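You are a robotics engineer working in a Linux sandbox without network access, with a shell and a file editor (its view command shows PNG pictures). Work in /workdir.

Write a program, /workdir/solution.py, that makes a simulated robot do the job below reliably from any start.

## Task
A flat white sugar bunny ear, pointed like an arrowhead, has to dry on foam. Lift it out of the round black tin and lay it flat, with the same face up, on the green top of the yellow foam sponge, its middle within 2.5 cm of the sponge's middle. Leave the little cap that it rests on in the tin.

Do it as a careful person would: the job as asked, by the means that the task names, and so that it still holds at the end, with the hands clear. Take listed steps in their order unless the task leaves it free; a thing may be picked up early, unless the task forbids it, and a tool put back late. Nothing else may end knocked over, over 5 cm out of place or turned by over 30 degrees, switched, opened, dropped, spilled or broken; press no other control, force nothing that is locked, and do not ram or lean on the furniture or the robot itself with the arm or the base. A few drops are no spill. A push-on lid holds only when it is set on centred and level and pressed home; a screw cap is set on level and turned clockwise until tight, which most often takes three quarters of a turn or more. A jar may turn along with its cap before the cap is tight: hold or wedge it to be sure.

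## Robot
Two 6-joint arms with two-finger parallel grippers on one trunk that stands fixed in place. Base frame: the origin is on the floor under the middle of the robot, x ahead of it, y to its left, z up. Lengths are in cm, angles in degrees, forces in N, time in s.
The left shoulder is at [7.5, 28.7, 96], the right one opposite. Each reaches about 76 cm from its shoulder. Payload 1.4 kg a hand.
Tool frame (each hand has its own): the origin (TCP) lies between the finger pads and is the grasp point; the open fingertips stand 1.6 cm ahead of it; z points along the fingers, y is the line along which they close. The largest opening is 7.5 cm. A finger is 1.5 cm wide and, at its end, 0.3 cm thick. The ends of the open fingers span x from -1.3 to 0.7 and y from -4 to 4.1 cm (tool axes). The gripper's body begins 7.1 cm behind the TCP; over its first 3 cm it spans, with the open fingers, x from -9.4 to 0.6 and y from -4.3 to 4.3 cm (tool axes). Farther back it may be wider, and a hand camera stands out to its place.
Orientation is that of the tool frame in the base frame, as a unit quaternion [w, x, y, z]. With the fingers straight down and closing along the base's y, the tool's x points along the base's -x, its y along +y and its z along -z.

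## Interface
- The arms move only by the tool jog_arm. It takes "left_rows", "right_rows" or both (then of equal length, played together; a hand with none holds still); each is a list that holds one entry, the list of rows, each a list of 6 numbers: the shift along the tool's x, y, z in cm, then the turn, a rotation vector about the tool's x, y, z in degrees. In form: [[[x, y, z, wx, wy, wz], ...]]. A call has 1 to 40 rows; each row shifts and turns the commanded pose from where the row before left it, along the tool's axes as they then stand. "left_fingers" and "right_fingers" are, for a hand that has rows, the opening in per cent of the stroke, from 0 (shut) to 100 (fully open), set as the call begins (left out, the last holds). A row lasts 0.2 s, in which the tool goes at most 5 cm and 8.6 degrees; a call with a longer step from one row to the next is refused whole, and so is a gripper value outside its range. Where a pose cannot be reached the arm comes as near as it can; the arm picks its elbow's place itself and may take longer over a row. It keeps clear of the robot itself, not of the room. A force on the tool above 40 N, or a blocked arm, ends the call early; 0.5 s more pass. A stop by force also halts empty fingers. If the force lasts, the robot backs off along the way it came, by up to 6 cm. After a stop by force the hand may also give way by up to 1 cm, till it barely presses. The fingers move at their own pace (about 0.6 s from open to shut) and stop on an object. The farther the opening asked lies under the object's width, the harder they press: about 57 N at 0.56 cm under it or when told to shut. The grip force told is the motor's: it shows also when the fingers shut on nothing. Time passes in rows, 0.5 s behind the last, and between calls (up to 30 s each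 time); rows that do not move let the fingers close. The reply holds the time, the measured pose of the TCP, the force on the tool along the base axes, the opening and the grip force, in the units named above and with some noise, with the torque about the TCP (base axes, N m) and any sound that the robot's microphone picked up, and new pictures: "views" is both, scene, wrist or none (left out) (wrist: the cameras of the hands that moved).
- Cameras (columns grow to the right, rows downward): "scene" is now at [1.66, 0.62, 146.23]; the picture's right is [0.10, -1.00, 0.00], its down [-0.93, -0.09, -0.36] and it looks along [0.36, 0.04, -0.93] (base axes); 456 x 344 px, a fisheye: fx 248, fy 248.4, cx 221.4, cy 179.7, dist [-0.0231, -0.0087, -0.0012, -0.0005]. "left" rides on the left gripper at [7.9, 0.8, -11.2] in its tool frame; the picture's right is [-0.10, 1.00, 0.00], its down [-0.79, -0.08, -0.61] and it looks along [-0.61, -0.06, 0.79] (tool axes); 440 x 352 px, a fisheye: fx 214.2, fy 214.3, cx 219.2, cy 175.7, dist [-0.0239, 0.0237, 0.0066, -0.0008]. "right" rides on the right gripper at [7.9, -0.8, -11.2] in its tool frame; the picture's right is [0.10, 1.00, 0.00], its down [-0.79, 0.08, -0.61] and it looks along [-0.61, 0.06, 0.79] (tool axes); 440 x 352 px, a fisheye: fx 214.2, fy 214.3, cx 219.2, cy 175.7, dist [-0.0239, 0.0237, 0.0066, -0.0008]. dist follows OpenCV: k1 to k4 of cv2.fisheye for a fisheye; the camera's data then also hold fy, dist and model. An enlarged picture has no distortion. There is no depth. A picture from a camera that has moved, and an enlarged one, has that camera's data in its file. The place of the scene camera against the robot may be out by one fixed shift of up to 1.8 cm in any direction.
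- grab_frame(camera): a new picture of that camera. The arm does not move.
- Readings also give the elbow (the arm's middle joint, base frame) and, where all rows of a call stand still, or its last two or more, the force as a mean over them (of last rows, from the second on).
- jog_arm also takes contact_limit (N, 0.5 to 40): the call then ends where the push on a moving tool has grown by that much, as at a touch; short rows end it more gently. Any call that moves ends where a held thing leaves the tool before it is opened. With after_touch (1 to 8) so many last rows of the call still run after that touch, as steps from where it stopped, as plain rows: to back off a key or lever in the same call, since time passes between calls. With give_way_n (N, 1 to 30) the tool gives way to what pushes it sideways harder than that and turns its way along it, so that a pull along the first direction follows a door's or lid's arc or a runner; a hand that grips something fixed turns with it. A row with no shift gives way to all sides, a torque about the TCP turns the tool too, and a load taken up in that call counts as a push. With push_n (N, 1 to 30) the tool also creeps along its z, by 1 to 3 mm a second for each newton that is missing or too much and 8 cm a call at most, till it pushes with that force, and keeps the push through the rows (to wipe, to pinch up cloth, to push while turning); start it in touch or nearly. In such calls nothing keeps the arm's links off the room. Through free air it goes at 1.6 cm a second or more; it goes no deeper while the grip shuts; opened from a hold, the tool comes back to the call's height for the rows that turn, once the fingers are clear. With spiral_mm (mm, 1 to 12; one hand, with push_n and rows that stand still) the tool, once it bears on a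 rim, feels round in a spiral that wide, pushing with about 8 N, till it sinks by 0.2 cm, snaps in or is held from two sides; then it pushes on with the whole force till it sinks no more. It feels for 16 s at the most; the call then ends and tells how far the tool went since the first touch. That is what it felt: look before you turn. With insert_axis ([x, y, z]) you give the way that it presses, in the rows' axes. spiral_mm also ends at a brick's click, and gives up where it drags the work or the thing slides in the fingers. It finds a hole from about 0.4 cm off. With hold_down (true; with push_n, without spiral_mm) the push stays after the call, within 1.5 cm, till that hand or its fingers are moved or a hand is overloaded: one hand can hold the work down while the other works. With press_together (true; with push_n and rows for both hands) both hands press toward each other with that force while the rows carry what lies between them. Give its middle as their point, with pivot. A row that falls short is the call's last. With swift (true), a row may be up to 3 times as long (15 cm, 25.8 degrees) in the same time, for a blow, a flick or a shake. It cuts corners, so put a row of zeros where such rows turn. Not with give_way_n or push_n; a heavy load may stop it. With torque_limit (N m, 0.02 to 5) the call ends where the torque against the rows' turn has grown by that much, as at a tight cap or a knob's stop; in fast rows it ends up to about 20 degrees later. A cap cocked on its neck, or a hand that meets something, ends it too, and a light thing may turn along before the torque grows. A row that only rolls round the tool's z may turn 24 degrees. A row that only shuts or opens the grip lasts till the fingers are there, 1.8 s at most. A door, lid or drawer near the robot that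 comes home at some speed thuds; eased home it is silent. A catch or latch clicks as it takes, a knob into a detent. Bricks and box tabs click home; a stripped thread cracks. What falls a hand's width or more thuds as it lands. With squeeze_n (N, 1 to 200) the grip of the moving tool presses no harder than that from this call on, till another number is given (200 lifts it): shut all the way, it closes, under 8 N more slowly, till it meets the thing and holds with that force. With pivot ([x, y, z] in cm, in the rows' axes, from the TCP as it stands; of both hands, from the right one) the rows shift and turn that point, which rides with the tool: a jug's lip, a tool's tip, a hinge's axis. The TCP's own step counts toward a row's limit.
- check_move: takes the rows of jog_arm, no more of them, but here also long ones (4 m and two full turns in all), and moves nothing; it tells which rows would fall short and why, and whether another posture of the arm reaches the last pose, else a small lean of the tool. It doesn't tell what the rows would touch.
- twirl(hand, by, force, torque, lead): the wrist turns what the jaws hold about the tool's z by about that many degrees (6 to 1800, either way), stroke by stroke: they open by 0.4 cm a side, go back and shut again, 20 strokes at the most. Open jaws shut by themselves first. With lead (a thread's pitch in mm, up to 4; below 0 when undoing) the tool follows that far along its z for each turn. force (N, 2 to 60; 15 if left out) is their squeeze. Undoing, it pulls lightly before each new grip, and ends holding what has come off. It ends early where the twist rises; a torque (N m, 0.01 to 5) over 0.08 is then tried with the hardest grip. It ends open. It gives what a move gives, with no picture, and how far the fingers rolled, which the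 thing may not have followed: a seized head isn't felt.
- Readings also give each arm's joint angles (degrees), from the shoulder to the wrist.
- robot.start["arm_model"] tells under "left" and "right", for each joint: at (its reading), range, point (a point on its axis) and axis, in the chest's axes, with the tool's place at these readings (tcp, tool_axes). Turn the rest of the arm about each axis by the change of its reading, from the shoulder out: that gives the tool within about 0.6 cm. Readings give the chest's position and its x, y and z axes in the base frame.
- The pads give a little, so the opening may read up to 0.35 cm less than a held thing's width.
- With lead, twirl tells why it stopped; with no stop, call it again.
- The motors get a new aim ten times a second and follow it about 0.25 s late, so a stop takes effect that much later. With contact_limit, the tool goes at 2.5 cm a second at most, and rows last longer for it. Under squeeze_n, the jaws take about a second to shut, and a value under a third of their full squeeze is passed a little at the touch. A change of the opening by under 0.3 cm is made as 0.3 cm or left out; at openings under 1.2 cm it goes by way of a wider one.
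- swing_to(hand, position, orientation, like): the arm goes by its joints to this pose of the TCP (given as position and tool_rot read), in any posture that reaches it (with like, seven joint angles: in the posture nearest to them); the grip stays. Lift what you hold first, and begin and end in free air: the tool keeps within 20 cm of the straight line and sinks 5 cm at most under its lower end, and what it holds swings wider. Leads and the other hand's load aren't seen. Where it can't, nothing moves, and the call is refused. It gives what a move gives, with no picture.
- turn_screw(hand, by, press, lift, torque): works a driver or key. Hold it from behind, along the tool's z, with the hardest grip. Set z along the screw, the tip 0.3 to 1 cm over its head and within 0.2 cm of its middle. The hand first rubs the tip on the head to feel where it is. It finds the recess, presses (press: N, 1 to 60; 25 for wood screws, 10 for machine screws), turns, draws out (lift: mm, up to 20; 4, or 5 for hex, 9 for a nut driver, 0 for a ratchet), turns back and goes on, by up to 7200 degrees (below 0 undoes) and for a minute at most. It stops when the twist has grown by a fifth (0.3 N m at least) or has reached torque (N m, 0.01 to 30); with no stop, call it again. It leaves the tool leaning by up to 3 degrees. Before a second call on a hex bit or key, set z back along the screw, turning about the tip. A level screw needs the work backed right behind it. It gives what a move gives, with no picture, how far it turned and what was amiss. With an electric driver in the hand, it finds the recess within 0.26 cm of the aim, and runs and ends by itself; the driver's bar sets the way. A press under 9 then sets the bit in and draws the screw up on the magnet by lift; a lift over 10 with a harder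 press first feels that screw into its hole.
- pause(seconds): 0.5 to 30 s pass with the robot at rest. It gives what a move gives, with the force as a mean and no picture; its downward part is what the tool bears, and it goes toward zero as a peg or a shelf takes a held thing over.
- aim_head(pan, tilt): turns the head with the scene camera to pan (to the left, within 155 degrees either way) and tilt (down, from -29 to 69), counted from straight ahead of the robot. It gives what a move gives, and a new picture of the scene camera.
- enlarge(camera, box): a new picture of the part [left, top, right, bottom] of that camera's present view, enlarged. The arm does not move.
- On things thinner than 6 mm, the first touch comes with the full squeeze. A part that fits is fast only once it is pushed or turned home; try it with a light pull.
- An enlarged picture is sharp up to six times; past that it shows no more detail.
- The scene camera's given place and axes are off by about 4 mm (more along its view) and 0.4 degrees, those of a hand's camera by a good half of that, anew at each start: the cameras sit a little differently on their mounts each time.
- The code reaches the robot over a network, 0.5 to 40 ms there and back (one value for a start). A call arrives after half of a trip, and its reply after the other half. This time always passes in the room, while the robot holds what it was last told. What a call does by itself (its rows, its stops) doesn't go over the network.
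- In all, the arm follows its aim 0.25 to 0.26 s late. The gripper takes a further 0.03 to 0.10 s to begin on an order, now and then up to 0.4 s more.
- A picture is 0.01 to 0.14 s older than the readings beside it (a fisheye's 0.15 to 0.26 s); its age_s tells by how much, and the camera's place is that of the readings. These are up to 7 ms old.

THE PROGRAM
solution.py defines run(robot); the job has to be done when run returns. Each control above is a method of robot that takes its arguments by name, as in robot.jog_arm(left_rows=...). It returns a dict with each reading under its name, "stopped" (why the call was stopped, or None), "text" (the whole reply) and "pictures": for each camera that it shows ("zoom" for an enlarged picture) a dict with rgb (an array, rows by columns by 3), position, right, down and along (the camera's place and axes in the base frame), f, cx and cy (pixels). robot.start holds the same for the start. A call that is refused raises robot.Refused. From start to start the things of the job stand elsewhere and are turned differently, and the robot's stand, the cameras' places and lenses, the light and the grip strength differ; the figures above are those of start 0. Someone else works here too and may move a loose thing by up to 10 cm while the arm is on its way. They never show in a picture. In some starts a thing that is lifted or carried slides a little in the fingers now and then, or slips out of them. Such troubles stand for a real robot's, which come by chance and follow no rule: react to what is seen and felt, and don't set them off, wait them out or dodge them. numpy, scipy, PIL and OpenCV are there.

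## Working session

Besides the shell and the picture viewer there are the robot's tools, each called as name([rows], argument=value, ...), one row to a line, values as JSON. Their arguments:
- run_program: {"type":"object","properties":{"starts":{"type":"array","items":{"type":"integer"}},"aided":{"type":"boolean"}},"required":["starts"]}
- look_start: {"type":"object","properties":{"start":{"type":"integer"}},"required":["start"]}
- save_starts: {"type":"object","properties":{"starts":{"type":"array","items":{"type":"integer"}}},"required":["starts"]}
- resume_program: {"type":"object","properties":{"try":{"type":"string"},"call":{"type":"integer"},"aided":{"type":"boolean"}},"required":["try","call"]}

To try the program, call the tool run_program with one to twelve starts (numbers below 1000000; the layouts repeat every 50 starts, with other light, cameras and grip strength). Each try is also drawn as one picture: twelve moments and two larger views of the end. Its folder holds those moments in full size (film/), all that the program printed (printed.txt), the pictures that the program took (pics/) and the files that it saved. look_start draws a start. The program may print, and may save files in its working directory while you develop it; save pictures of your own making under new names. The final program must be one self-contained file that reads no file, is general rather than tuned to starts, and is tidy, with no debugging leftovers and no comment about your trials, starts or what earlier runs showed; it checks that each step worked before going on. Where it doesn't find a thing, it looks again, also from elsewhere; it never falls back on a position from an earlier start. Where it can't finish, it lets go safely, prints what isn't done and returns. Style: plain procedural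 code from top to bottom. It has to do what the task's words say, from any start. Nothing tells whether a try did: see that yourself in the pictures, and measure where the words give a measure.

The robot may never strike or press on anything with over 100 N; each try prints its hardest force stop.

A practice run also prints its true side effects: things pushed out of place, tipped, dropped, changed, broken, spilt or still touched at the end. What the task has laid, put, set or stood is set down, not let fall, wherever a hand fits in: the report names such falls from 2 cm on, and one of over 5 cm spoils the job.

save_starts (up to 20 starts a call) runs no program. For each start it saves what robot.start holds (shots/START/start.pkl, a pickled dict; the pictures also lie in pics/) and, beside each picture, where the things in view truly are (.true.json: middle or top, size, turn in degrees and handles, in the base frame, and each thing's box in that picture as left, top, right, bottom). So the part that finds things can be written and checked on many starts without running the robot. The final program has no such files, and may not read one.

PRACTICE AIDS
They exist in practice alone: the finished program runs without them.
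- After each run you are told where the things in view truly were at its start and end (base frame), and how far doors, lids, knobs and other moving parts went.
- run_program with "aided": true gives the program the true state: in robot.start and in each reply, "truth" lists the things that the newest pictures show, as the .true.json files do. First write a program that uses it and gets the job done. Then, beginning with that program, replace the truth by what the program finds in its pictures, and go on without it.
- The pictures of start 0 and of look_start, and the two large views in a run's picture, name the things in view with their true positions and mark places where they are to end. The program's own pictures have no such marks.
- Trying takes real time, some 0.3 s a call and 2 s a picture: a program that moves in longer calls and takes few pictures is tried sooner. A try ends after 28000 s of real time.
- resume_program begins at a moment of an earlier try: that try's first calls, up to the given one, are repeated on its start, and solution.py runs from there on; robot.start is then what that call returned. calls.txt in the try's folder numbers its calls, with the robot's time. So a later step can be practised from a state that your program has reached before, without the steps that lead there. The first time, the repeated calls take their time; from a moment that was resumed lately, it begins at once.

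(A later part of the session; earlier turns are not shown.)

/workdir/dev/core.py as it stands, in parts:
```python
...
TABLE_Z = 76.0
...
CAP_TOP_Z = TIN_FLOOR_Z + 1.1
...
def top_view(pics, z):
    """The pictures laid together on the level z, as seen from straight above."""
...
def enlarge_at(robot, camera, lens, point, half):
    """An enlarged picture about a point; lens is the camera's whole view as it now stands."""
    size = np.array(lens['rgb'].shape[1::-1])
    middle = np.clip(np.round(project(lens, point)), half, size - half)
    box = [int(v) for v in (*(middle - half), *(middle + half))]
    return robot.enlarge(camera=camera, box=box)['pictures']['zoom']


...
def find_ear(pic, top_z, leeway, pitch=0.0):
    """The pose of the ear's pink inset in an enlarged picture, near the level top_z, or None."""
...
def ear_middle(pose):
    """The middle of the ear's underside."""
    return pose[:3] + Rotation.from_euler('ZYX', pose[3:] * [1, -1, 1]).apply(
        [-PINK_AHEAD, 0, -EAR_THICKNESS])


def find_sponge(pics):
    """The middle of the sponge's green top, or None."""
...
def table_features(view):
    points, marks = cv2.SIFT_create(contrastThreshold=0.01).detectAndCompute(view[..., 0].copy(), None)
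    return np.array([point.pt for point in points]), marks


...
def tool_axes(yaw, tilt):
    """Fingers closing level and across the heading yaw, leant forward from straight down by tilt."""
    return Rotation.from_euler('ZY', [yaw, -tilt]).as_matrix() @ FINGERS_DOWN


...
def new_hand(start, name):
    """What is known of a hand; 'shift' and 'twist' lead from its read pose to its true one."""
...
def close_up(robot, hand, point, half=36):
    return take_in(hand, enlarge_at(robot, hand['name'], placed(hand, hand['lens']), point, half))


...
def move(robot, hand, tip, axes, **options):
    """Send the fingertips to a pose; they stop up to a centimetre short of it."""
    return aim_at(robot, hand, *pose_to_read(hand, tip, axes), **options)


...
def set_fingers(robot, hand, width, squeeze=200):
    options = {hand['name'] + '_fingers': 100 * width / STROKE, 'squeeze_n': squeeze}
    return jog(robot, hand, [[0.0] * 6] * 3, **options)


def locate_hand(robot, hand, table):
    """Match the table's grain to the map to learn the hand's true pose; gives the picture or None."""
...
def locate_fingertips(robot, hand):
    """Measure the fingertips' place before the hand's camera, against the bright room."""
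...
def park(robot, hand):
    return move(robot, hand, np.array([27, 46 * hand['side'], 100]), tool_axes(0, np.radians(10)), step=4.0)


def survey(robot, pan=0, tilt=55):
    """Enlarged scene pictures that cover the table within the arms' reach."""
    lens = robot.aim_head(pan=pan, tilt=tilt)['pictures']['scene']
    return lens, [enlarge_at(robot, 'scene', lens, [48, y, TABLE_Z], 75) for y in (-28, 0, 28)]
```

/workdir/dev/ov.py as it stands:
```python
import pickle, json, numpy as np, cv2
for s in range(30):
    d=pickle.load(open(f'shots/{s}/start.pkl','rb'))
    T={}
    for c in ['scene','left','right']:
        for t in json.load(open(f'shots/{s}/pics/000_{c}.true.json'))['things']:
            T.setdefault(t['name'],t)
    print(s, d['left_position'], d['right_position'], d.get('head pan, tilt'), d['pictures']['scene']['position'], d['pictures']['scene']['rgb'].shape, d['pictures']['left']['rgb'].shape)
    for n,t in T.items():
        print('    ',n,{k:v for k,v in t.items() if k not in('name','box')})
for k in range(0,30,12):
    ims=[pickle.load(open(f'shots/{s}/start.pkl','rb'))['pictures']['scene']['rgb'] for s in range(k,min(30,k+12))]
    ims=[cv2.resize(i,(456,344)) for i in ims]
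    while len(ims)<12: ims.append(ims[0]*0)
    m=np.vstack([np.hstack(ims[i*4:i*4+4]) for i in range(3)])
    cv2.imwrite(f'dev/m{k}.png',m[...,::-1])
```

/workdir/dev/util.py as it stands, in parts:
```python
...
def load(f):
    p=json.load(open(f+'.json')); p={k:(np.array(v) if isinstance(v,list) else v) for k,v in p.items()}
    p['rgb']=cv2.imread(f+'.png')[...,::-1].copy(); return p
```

```bash
cd /workdir; python dev/ov.py 2>/dev/null | grep -v '^    ' | head -40; python - <<'E'
import json
for s in range(30):
    T={}
    for c in ['scene','left','right']:
        for t in json.load(open(f'shots/{s}/pics/000_{c}.true.json'))['things']:
            T.setdefault(t['name'],t)
    if s==0:
        for n,t in T.items(): print(n,t)
    print(s, {n[:14]:(t.get('middle') or t.get('top'))[:2] for n,t in T.items()})
E
ls runs/008_start1/pics runs/008_start1
```

```text
0 [25.48, 9.59, 102.32] [26.65, -45.55, 102.29] [5.7, 68.8] [  1.66   0.62 146.23] (344, 456, 3) (352, 440, 3)
1 [31.15, 11.87, 99.23] [27.1, -44.93, 102.48] [12.2, 58.0] [  3.13   1.67 147.55] (344, 456, 3) (352, 440, 3)
2 [29.47, 15.79, 99.16] [28.53, -42.9, 98.66] [-17.7, 68.8] [  1.39  -1.92 146.22] (344, 456, 3) (352, 440, 3)
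3 [26.62, 6.42, 99.18] [23.83, -48.91, 99.02] [-17.2, 67.8] [  1.55  -1.91 146.32] (344, 456, 3) (352, 440, 3)
4 [25.91, 8.43, 99.15] [28.39, -17.54, 99.12] [-30.1, 31.6] [  4.58  -5.33 151.91] (344, 456, 3) (352, 440, 3)
5 [30.57, 13.29, 99.19] [27.78, -44.07, 99.08] [23.6, 31.3] [  5.14   4.26 151.96] (344, 456, 3) (352, 440, 3)
6 [29.78, 15.29, 99.14] [26.12, -46.09, 100.95] [12.3, 68.8] [  1.54   1.34 146.23] (344, 456, 3) (352, 440, 3)
7 [33.41, 20.96, 99.22] [27.39, -45.04, 98.89] [30.9, 41.2] [  3.87   5.06 150.19] (344, 456, 3) (352, 440, 3)
8 [28.78, 16.94, 99.1] [28.99, -42.11, 98.92] [44.6, 44.8] [  2.18   6.67 149.57] (344, 456, 3) (352, 440, 3)
9 [31.31, 24.14, 99.09] [29.35, -41.69, 101.99] [-5.2, 64.9] [  2.27  -0.62 146.67] (344, 456, 3) (352, 440, 3)
10 [30.48, 13.41, 101.8] [25.9, -46.37, 102.03] [20.3, 63.2] [  2.11   2.48 146.88] (344, 456, 3) (352, 440, 3)
11 [31.4, 24.11, 99.16] [26.33, -8.29, 102.67] [3.4, 60.7] [  2.91   0.44 147.19] (344, 456, 3) (352, 440, 3)
12 [30.52, 13.19, 99.15] [27.83, -44.48, 99.06] [6.8, 40.7] [  5.24   1.17 150.27] (344, 456, 3) (352, 440, 3)
13 [26.73, 6.07, 99.21] [28.62, -17.0, 101.94] [-10.4, 64.7] [  2.23  -1.25 146.69] (344, 456, 3) (352, 440, 3)
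14 [28.34, 17.45, 99.15] [30.85, -12.33, 99.17] [2.3, 42.9] [  5.09   0.38 149.9 ] (344, 456, 3) (352, 440, 3)
15 [25.99, 8.3, 99.05] [22.93, -50.07, 99.06] [-17.1, 41.1] [  4.83  -2.91 150.21] (344, 456, 3) (352, 440, 3)
16 [26.08, 7.67, 99.16] [23.33, -49.19, 98.99] [-34.0, 52.8] [  2.53  -4.8  148.32] (344, 456, 3) (352, 440, 3)
17 [33.38, 20.86, 99.19] [29.22, -41.6, 98.89] [-19.1, 51.8] [  3.63  -2.86 148.46] (344, 456, 3) (352, 440, 3)
18 [30.18, 13.92, 99.17] [27.47, -44.88, 98.98] [-8.6, 67.6] [  1.81  -0.97 146.35] (344, 456, 3) (352, 440, 3)
19 [30.27, 13.91, 99.17] [27.5, -45.0, 101.27] [-13.1, 33.4] [  5.62  -2.38 151.59] (344, 456, 3) (352, 440, 3)
20 [25.95, 8.87, 99.14] [25.99, -46.83, 98.88] [-19.9, 58.0] [  2.83  -2.69 147.56] (344, 456, 3) (352, 440, 3)
21 [31.21, 11.03, 99.09] [28.65, -17.19, 99.16] [-32.2, 52.4] [  2.71  -4.61 148.38] (344, 456, 3) (352, 440, 3)
22 [31.02, 11.98, 99.19] [26.4, -46.32, 99.45] [-6.8, 39.0] [  5.39  -1.19 150.57] (344, 456, 3) (352, 440, 3)
23 [33.56, 21.13, 99.17] [27.36, -44.7, 98.81] [-4.6, 64.5] [  2.34  -0.56 146.72] (344, 456, 3) (352, 440, 3)
24 [29.63, 15.14, 102.45] [30.66, -13.53, 99.15] [10.3, 32.1] [  5.81   1.89 151.81] (344, 456, 3) (352, 440, 3)
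25 [30.34, 14.02, 99.13] [29.16, -16.23, 102.96] [8.9, 61.3] [  2.75   1.16 147.12] (344, 456, 3) (352, 440, 3)
26 [24.89, 10.98, 102.94] [26.5, -46.12, 99.19] [-29.7, 51.2] [  3.03  -4.36 148.55] (344, 456, 3) (352, 440, 3)
27 [29.18, 16.17, 99.15] [26.65, -45.52, 102.33] [15.0, 68.8] [  1.48   1.63 146.22] (344, 456, 3) (352, 440, 3)
28 [26.8, 5.4, 99.18] [23.32, -49.42, 101.43] [-29.9, 66.3] [  1.2   -3.33 146.5 ] (344, 456, 3) (352, 440, 3)
29 [26.04, 8.91, 103.06] [24.74, -11.68, 103.11] [-12.8, 38.4] [  5.26  -2.25 150.67] (344, 456, 3) (352, 440, 3)
sugar bunny ear {'name': 'sugar bunny ear', 'centre': [51.0, -15.0, 77.7], 'size': [3.5, 2.2, 0.4], 'yaw': 0.0, 'tilt': 0, 'foot_top_z': [77.5, 77.9]}
sponge {'name': 'sponge', 'centre': [48.7, 18.1, 77.6], 'corners': [[54.0, 17.4, 76.3], [51.4, 22.8, 77.7], [43.4, 18.8, 78.9], [46.0, 13.4, 76.3]], 'top_z': 79.2, 'box': [178, 128, 198, 138]}
cake tin {'name': 'cake tin', 'centre': [51.0, -15.0, 79.7], 'size': [21.0, 20.7, 7.5], 'yaw': -90.0, 'tilt': 0, 'foot_top_z': [76.0, 83.5], 'box': [253, 88, 320, 153]}
runs/008_start1:
calls.txt
film
film.png
pics
printed.txt
solution.py

runs/008_start1/pics:
000_left.json
000_left.png
000_right.json
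000_right.png
000_scene.json
000_scene.png
003_scene.json
003_scene.png
004_zoom.json
004_zoom.png
005_zoom.json
005_zoom.png
006_zoom.json
006_zoom.png
010_zoom.json
010_zoom.png
011_zoom.json
011_zoom.png
014_right.json
014_right.png
015_zoom.json
015_zoom.pngTraceback (most recent call last):
  File "<stdin>", line 9, in <module>
TypeError: 'NoneType' object is not subscriptable
```

View /workdir/dev/m0.png

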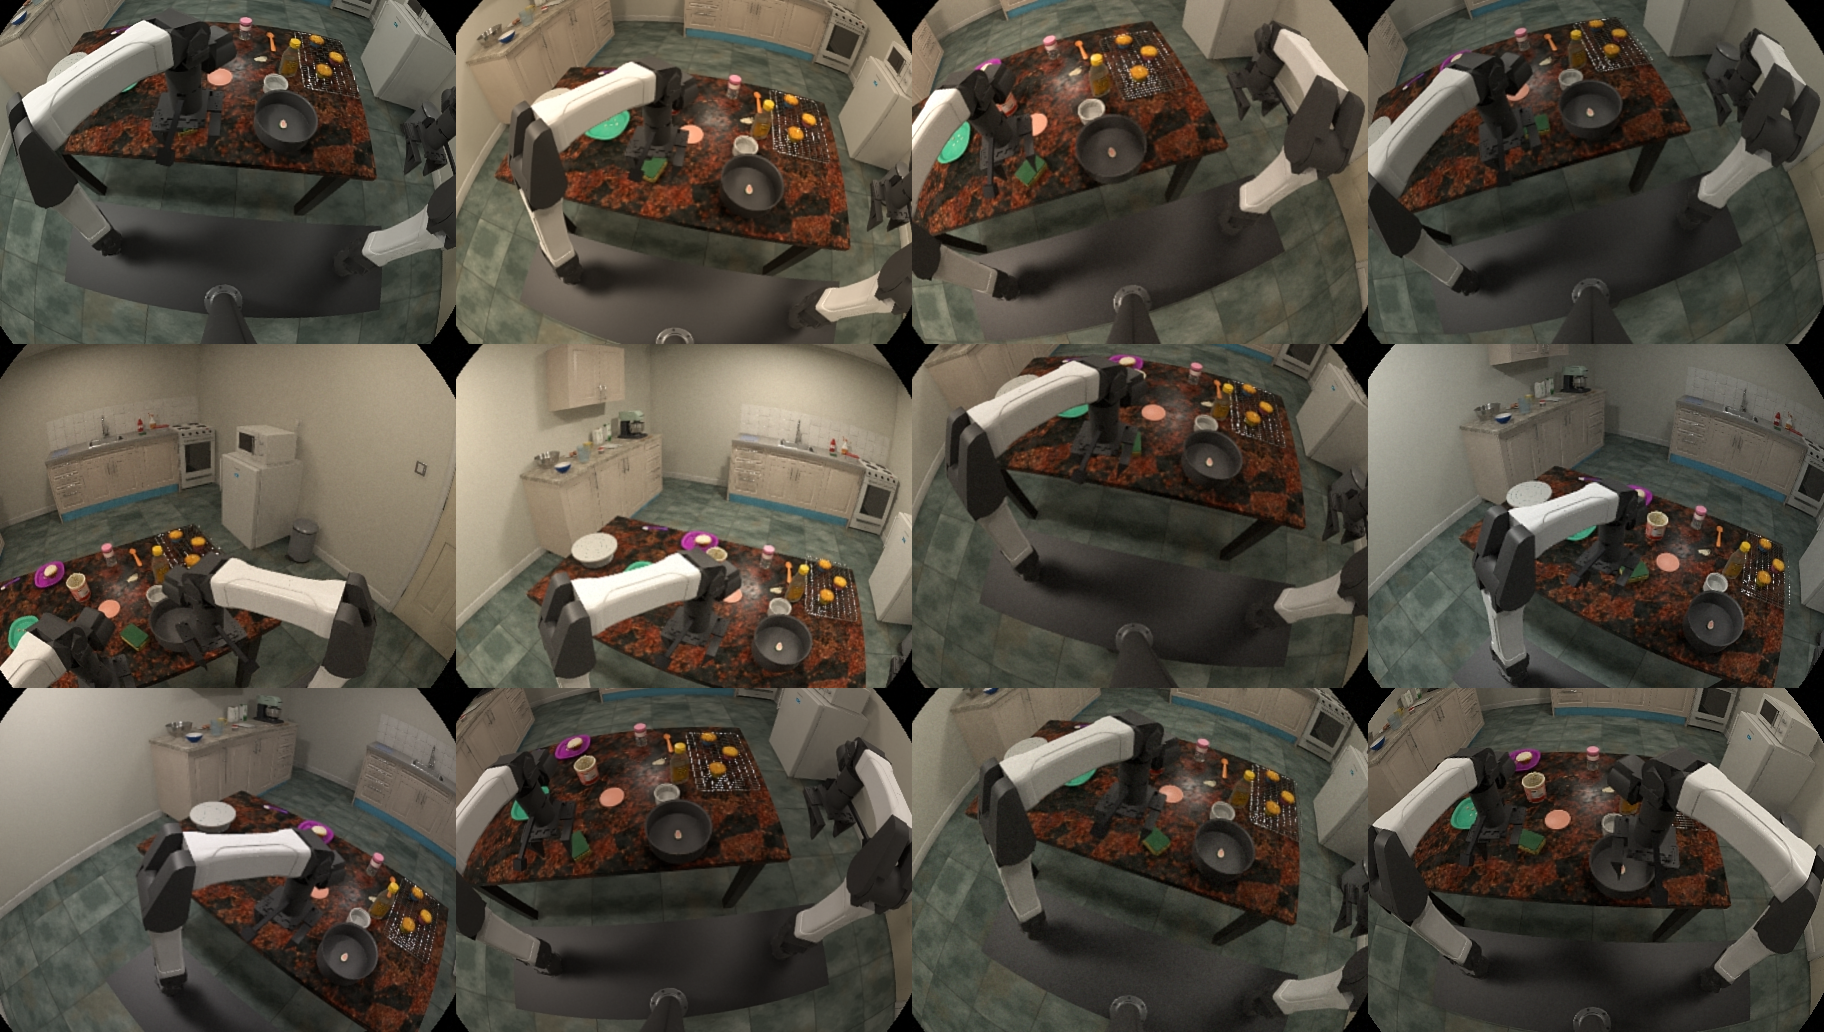

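```bash
cd /workdir; python - <<'E'
import json, numpy as np, pickle
L={}
for s in range(30):
    T={}
    for c in ['scene','left','right']:
        for t in json.load(open(f'shots/{s}/pics/000_{c}.true.json'))['things']:
            T.setdefault(t['name'],t)
    tin=T.get('cake tin',{}).get('centre'); sp=T.get('sponge',{}).get('centre')
    L[s]=(tin,sp)
    d=lambda p,side: None if p is None else round(float(np.hypot(p[0]-6,p[1]-30*side)),1)
    print(s, tin, sp, 'R tin/sp', d(tin,-1), d(sp,-1), 'L tin/sp', d(tin,1), d(sp,1), list(T) if len(T)!=3 else '')
pickle.dump(L,open('dev/layouts.pkl','wb'))
E
cat runs/008_start1/printed.txt; cat runs/008_start0/printed.txt | head -30
```

```text
0 [51.0, -15.0, 79.7] [48.7, 18.1, 77.6] R tin/sp 47.4 64.3 L tin/sp 63.6 44.3 
1 [46.0, -14.2, 79.7] [47.8, 19.2, 77.6] R tin/sp 43.0 64.6 L tin/sp 59.6 43.2 ['sugar bunny ear', 'sponge', 'cake tin', 'lid', 'tub lid', 'ramekin']
2 [38.6, -7.0, 79.7] [40.8, 19.5, 77.6] R tin/sp 39.9 60.5 L tin/sp 49.3 36.3 ['sugar bunny ear', 'sponge', 'cake tin', 'lid', 'tub lid', 'ramekin', 'golden syrup bottle flip lid']
3 [51.0, -16.9, 79.7] [51.3, 2.6, 77.6] R tin/sp 46.9 55.8 L tin/sp 65.0 52.9 
4 [56.0, -16.9, 79.7] [58.5, 0.0, 77.6] R tin/sp 51.7 60.5 L tin/sp 68.6 60.5 
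5 [55.5, -12.0, 79.7] [50.3, 22.9, 77.6] R tin/sp 52.7 69.0 L tin/sp 64.9 44.9 
6 [56.0, -14.0, 79.7] [57.0, 14.3, 77.6] R tin/sp 52.5 67.6 L tin/sp 66.6 53.4 
7 [51.0, -12.9, 79.7] [59.5, 20.4, 77.6] R tin/sp 48.1 73.5 L tin/sp 62.2 54.4 ['sugar bunny ear', 'sponge', 'cake tin', 'lid']
8 [51.0, -2.5, 79.7] [53.5, 23.0, 77.6] R tin/sp 52.7 71.2 L tin/sp 55.5 48.0 
9 [46.4, -7.0, 79.7] [45.7, 27.3, 77.6] R tin/sp 46.5 69.7 L tin/sp 54.8 39.8 ['sugar bunny ear', 'sponge', 'cake tin', 'lid', 'tub lid']
10 [51.0, -12.1, 79.7] [47.8, 10.8, 77.6] R tin/sp 48.4 58.4 L tin/sp 61.6 46.0 
11 [41.8, -7.0, 79.7] [50.9, 24.8, 77.6] R tin/sp 42.6 70.8 L tin/sp 51.5 45.2 ['sugar bunny ear', 'sponge', 'cake tin', 'lid', 'tub lid', 'ramekin', 'golden syrup bottle flip lid']
12 [50.4, -12.0, 79.7] [51.9, 22.1, 77.6] R tin/sp 47.9 69.4 L tin/sp 61.1 46.6 ['sugar bunny ear', 'sponge', 'cake tin', 'lid']
13 [51.0, -12.5, 79.7] [53.7, 3.6, 77.6] R tin/sp 48.3 58.3 L tin/sp 61.9 54.5 
14 [51.0, -7.6, 79.7] [52.4, 20.0, 77.6] R tin/sp 50.3 68.2 L tin/sp 58.6 47.5 ['sugar bunny ear', 'sponge', 'cake tin', 'ramekin']
15 [51.0, -23.6, 79.7] [55.3, 2.7, 77.6] R tin/sp 45.5 59.2 L tin/sp 70.0 56.4 
16 [46.0, -15.7, 79.7] [38.4, 2.1, 77.6] R tin/sp 42.5 45.6 L tin/sp 60.7 42.8 ['sugar bunny ear', 'sponge', 'cake tin', 'lid']
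17 [45.2, -7.0, 79.7] [50.4, 27.9, 77.6] R tin/sp 45.4 73.0 L tin/sp 53.9 44.4 ['sugar bunny ear', 'sponge', 'cake tin', 'lid', 'tub lid', 'ramekin']
18 [49.1, -12.0, 79.7] [43.0, 18.8, 77.6] R tin/sp 46.7 61.2 L tin/sp 60.2 38.7 ['sugar bunny ear', 'sponge', 'cake tin', 'lid']
19 [51.0, -14.6, 79.7] [47.9, 21.7, 77.6] R tin/sp 47.6 66.5 L tin/sp 63.4 42.7 ['sugar bunny ear', 'sponge', 'cake tin', 'lid']
20 [56.0, -17.3, 79.7] [54.7, 14.7, 77.6] R tin/sp 51.6 66.1 L tin/sp 68.8 51.0 ['sponge', 'cake tin']
21 [48.2, -17.0, 79.7] [48.5, 9.7, 77.6] R tin/sp 44.2 58.2 L tin/sp 63.2 47.1 ['sugar bunny ear', 'sponge', 'cake tin', 'lid', 'ramekin', 'tub lid']
22 [51.0, -14.1, 79.7] [48.9, 14.8, 77.6] R tin/sp 47.7 62.0 L tin/sp 63.0 45.5 ['sugar bunny ear', 'sponge', 'cake tin', 'lid']
23 [51.0, -4.1, 79.7] [58.4, 12.4, 77.6] R tin/sp 51.9 67.4 L tin/sp 56.5 55.3 ['sugar bunny ear', 'sponge', 'cake tin', 'lid', 'tub lid']
24 [51.0, -7.1, 79.7] [52.4, 13.2, 77.6] R tin/sp 50.5 63.4 L tin/sp 58.3 49.3 ['sugar bunny ear', 'sponge', 'cake tin', 'ramekin']
25 [40.0, -12.0, 79.7] [35.5, 9.0, 77.6] R tin/sp 38.5 48.9 L tin/sp 54.0 36.2 ['sugar bunny ear', 'sponge', 'cake tin', 'lid', 'tub lid', 'ramekin', 'golden syrup bottle flip lid', 'golden syrup bottle']
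26 [56.0, -8.8, 79.7] [60.7, 9.9, 77.6] R tin/sp 54.3 67.7 L tin/sp 63.3 58.3 
27 [49.4, -7.0, 79.7] [49.9, 10.3, 77.6] R tin/sp 49.1 59.6 L tin/sp 57.0 48.1 ['sugar bunny ear', 'sponge', 'cake tin', 'lid']
28 [51.0, -23.5, 79.7] [57.1, 5.5, 77.6] R tin/sp 45.5 62.2 L tin/sp 69.9 56.7 ['sugar bunny ear', 'sponge', 'cake tin', 'lid']
29 [43.0, -12.0, 79.7] [40.9, 11.0, 77.6] R tin/sp 41.1 53.8 L tin/sp 56.0 39.7 ['sugar bunny ear', 'sponge', 'cake tin', 'lid', 'ramekin']
   tips [array([-4.461,  1.48 ]), array([3.787, 1.448])] 8.247612903225809 [ 0.5   -0.33   1.636] [  7.92  -0.82 -11.19]
   located right 776 [0.82 2.   1.02] [-0.43 -7.24 -2.53]
Traceback (most recent call last):
  File "solution.py", line 403, in run
    axes = tool_axes(ear[3], tilt)
                     ~~~^^^
TypeError: 'NoneType' object is not subscriptable
   tips [array([-4.197,  1.712]), array([4.138, 1.744])] 8.334645161290325 [ 0.577 -0.028  1.767] [  8.02  -0.73 -11.18]
   located right 348 [-1.04 -0.85  0.53] [ 0.67 -0.34 -3.58]
   located right 254 [-1.08 -0.62  0.41] [ 0.62 -0.36 -3.87]
   located right 108 [-1.04 -0.64  0.34] [ 0.63 -0.33 -3.84]
TRIAL 3 0.1 0.2
   approach w 4.0 aim-read [-0.086 -0.047 -0.603] roll 0.1 ear [ 50.147 -15.741  78.067] [360.3   0.4   0. ] tip-ear [-0.499  0.022  1.079]
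   approach w 4.0 aim-read [-0.107 -0.044 -0.565] roll 0.1 ear [ 50.128 -15.749  78.072] [360.2   0.5   0. ] tip-ear [-0.516  0.005  0.308]
   narrow w 2.4 aim-read [ 0.038  0.008 -0.414] roll -0.1 ear [ 50.066 -15.748  78.124] [360.2   0.4   0. ] tip-ear [-0.612 -0.052  0.105]
   sunk w 2.4 aim-read [-0.114 -0.039 -0.567] roll 0.1 ear [ 50.121 -15.725  78.091] [360.1   0.4   0. ] tip-ear [-0.466  0.025 -0.015]
   SHUT w 2.05 aim-read [-0.245 -0.074 -0.637] roll 0.2 ear [ 50.226 -15.679  78.106] [360.2   0.3   0. ] tip-ear [-0.43   0.016  0.04 ]
   LIFT w 2.05 aim-read [0.318 0.123 0.799] roll -0.4 ear [ 49.625 -15.883  79.663] [359.9  -1.   -0. ] tip-ear [-0.429  0.008  0.043]
   back w 3.55 aim-read [-0.014 -0.069 -0.166] roll 0.4 ear [ 50.393 -15.63   78.044] [360.3   0.6  -0. ] tip-ear [-0.207  0.145  2.349]
TRIAL 1.5 0.1 0.2
   approach w 3.55 aim-read [-0.113 -0.09  -0.574] roll 0.2 ear [ 50.34  -15.653  78.053] [360.3   0.4   0. ] tip-ear [-0.39   0.048  1.399]
   approach w 3.55 aim-read [-0.1   -0.119 -0.665] roll 0.0 ear [ 50.24  -15.617  78.13 ] [360.3   0.4  -0. ] tip-ear [-0.471 -0.01   0.364]
   narrow w 2.35 aim-read [-0.04  -0.146 -0.515] roll -0.1 ear [ 50.221 -15.578  78.098] [360.4   0.4  -0. ] tip-ear [-0.517 -0.024  0.247]
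   sunk w 2.35 aim-read [-0.238 -0.094 -0.733] roll -0.0 ear [ 50.273 -15.65   78.091] [360.3   0.4  -0. ] tip-ear [-0.413  0.016  0.024]
   SHUT w 2.1 aim-read [-0.23  -0.143 -0.736] roll -0.0 ear [ 50.248 -15.596  78.085] [360.1   0.4  -0. ] tip-ear [-0.395  0.01   0.033]
   LIFT w 2.1 aim-read [0.452 0.115 0.907] roll -0.5 ear [ 49.538 -15.865  79.424] [359.8  -0.5  -0.1] tip-ear [-0.411  0.004  0.048]
   back w 3.6 aim-read [-0.002  0.041 -0.268] roll 0.2 ear [ 50.38  -15.528  78.085] [360.3   0.6  -0. ] tip-ear [-0.096  0.119  2.318]
TRIAL 6 0.1 0.2
   approach w 3.6 aim-read [-0.082  0.038 -0.632] roll 0.1 ear [ 50.338 -15.527  78.099] [360.4   0.4   0. ] tip-ear [-0.42   0.002  1.35 ]
   approach w 3.6 aim-read [-0.084  0.085 -0.587] roll 0.0 ear [ 50.279 -15.563  78.107] [360.3   0.4  -0. ] tip-ear [-0.505 -0.013  0.297]
   narrow w 2.4 aim-read [-0.072  0.085 -0.574] roll 0.0 ear [ 50.266 -15.567  78.11 ] [360.2   0.3  -0. ] tip-ear [-0.503 -0.01   0.281]
   sunk w 2.4 aim-read [-0.221  0.091 -0.788] roll 0.1 ear [ 50.276 -15.587  78.116] [360.2   0.4  -0. ] tip-ear [-0.42   0.015  0.008]
   SHUT w 2.05 aim-read [-0.318  0.025 -0.797] roll 0.2 ear [ 50.375 -15.516  78.084] [359.9   0.4   0. ] tip-ear [-0.406  0.012  0.05 ]
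   LIFT w 2.05 aim-read [0.389 0.19  0.847] roll -0.6 ear [ 49.636 -15.698  79.406] [359.6  -1.5  -0.1] tip-ear [-0.42   0.008  0.077]
   back w 3.55 aim-read [0.119 0.153 0.059] roll 0.2 ear [ 50.429 -15.568  78.122] [360.    0.5  -0. ] tip-ear [-0.22   0.121  1.968]
TRIAL 3 0.0 0.3
   approach w 3.55 aim-read [-0.068 -0.011 -0.436] roll 0.4 ear [ 50.409 -15.529  78.092] [360.    0.5   0. ] tip-ear [-0.225  0.138  1.526]
```

```bash
cd /workdir; cat dev/core.py > solution.py; cat >> solution.py <<'E'

np.set_printoptions(suppress=True,precision=3, linewidth=200)
LOOSE = [9, 9, 30, 3, 0.02, 0.003]
def run(robot):
    hands = [new_hand(robot.start, n) for n in ('left', 'right')]
    for h in hands:
        park(robot, h)
    lens, pics = survey(robot)
    truth = {t['name']: t for t in robot.aim_head(pan=0, tilt=55)['truth']}
    table = table_features(top_view(pics, TABLE_Z))
    ears = [find_ear(p, CAP_TOP_Z + 0.4, [9, 9, 0.01, 3, 0.01, 0.01]) for p in pics]
    print('ears', ears, 'true', truth['sugar bunny ear']['centre'])
    print('sponge', find_sponge(pics), truth['sponge']['centre'])
    ears = [e for e in ears if e is not None]
    ear = ears[0] if ears else np.r_[truth['sugar bunny ear']['centre'], 0, 0, 0] + [0, 0, 0.2, 0, 0, 0]
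    enlarge_at(robot, 'scene', lens, ear[:3], 36)
    hand = hands[1]
    locate_fingertips(robot, hand)
    tilt = np.radians(20)
    axes = tool_axes(0, tilt)
    set_fingers(robot, hand, 4.0)
    for h in (12, 6, 2.5, 1.5):
        move(robot, hand, ear_middle(ear) + [-0.25 * h, 0, h], axes)
        if h > 2: locate_hand(robot, hand, table)
        e = find_ear(close_up(robot, hand, ear[:3]), ear[2], LOOSE)
        print(h, e)
        ear = ear if e is None else e
    move(robot, hand, ear_middle(ear) + [-3, 0, 12], axes)
E
```

```text
(no output)
```

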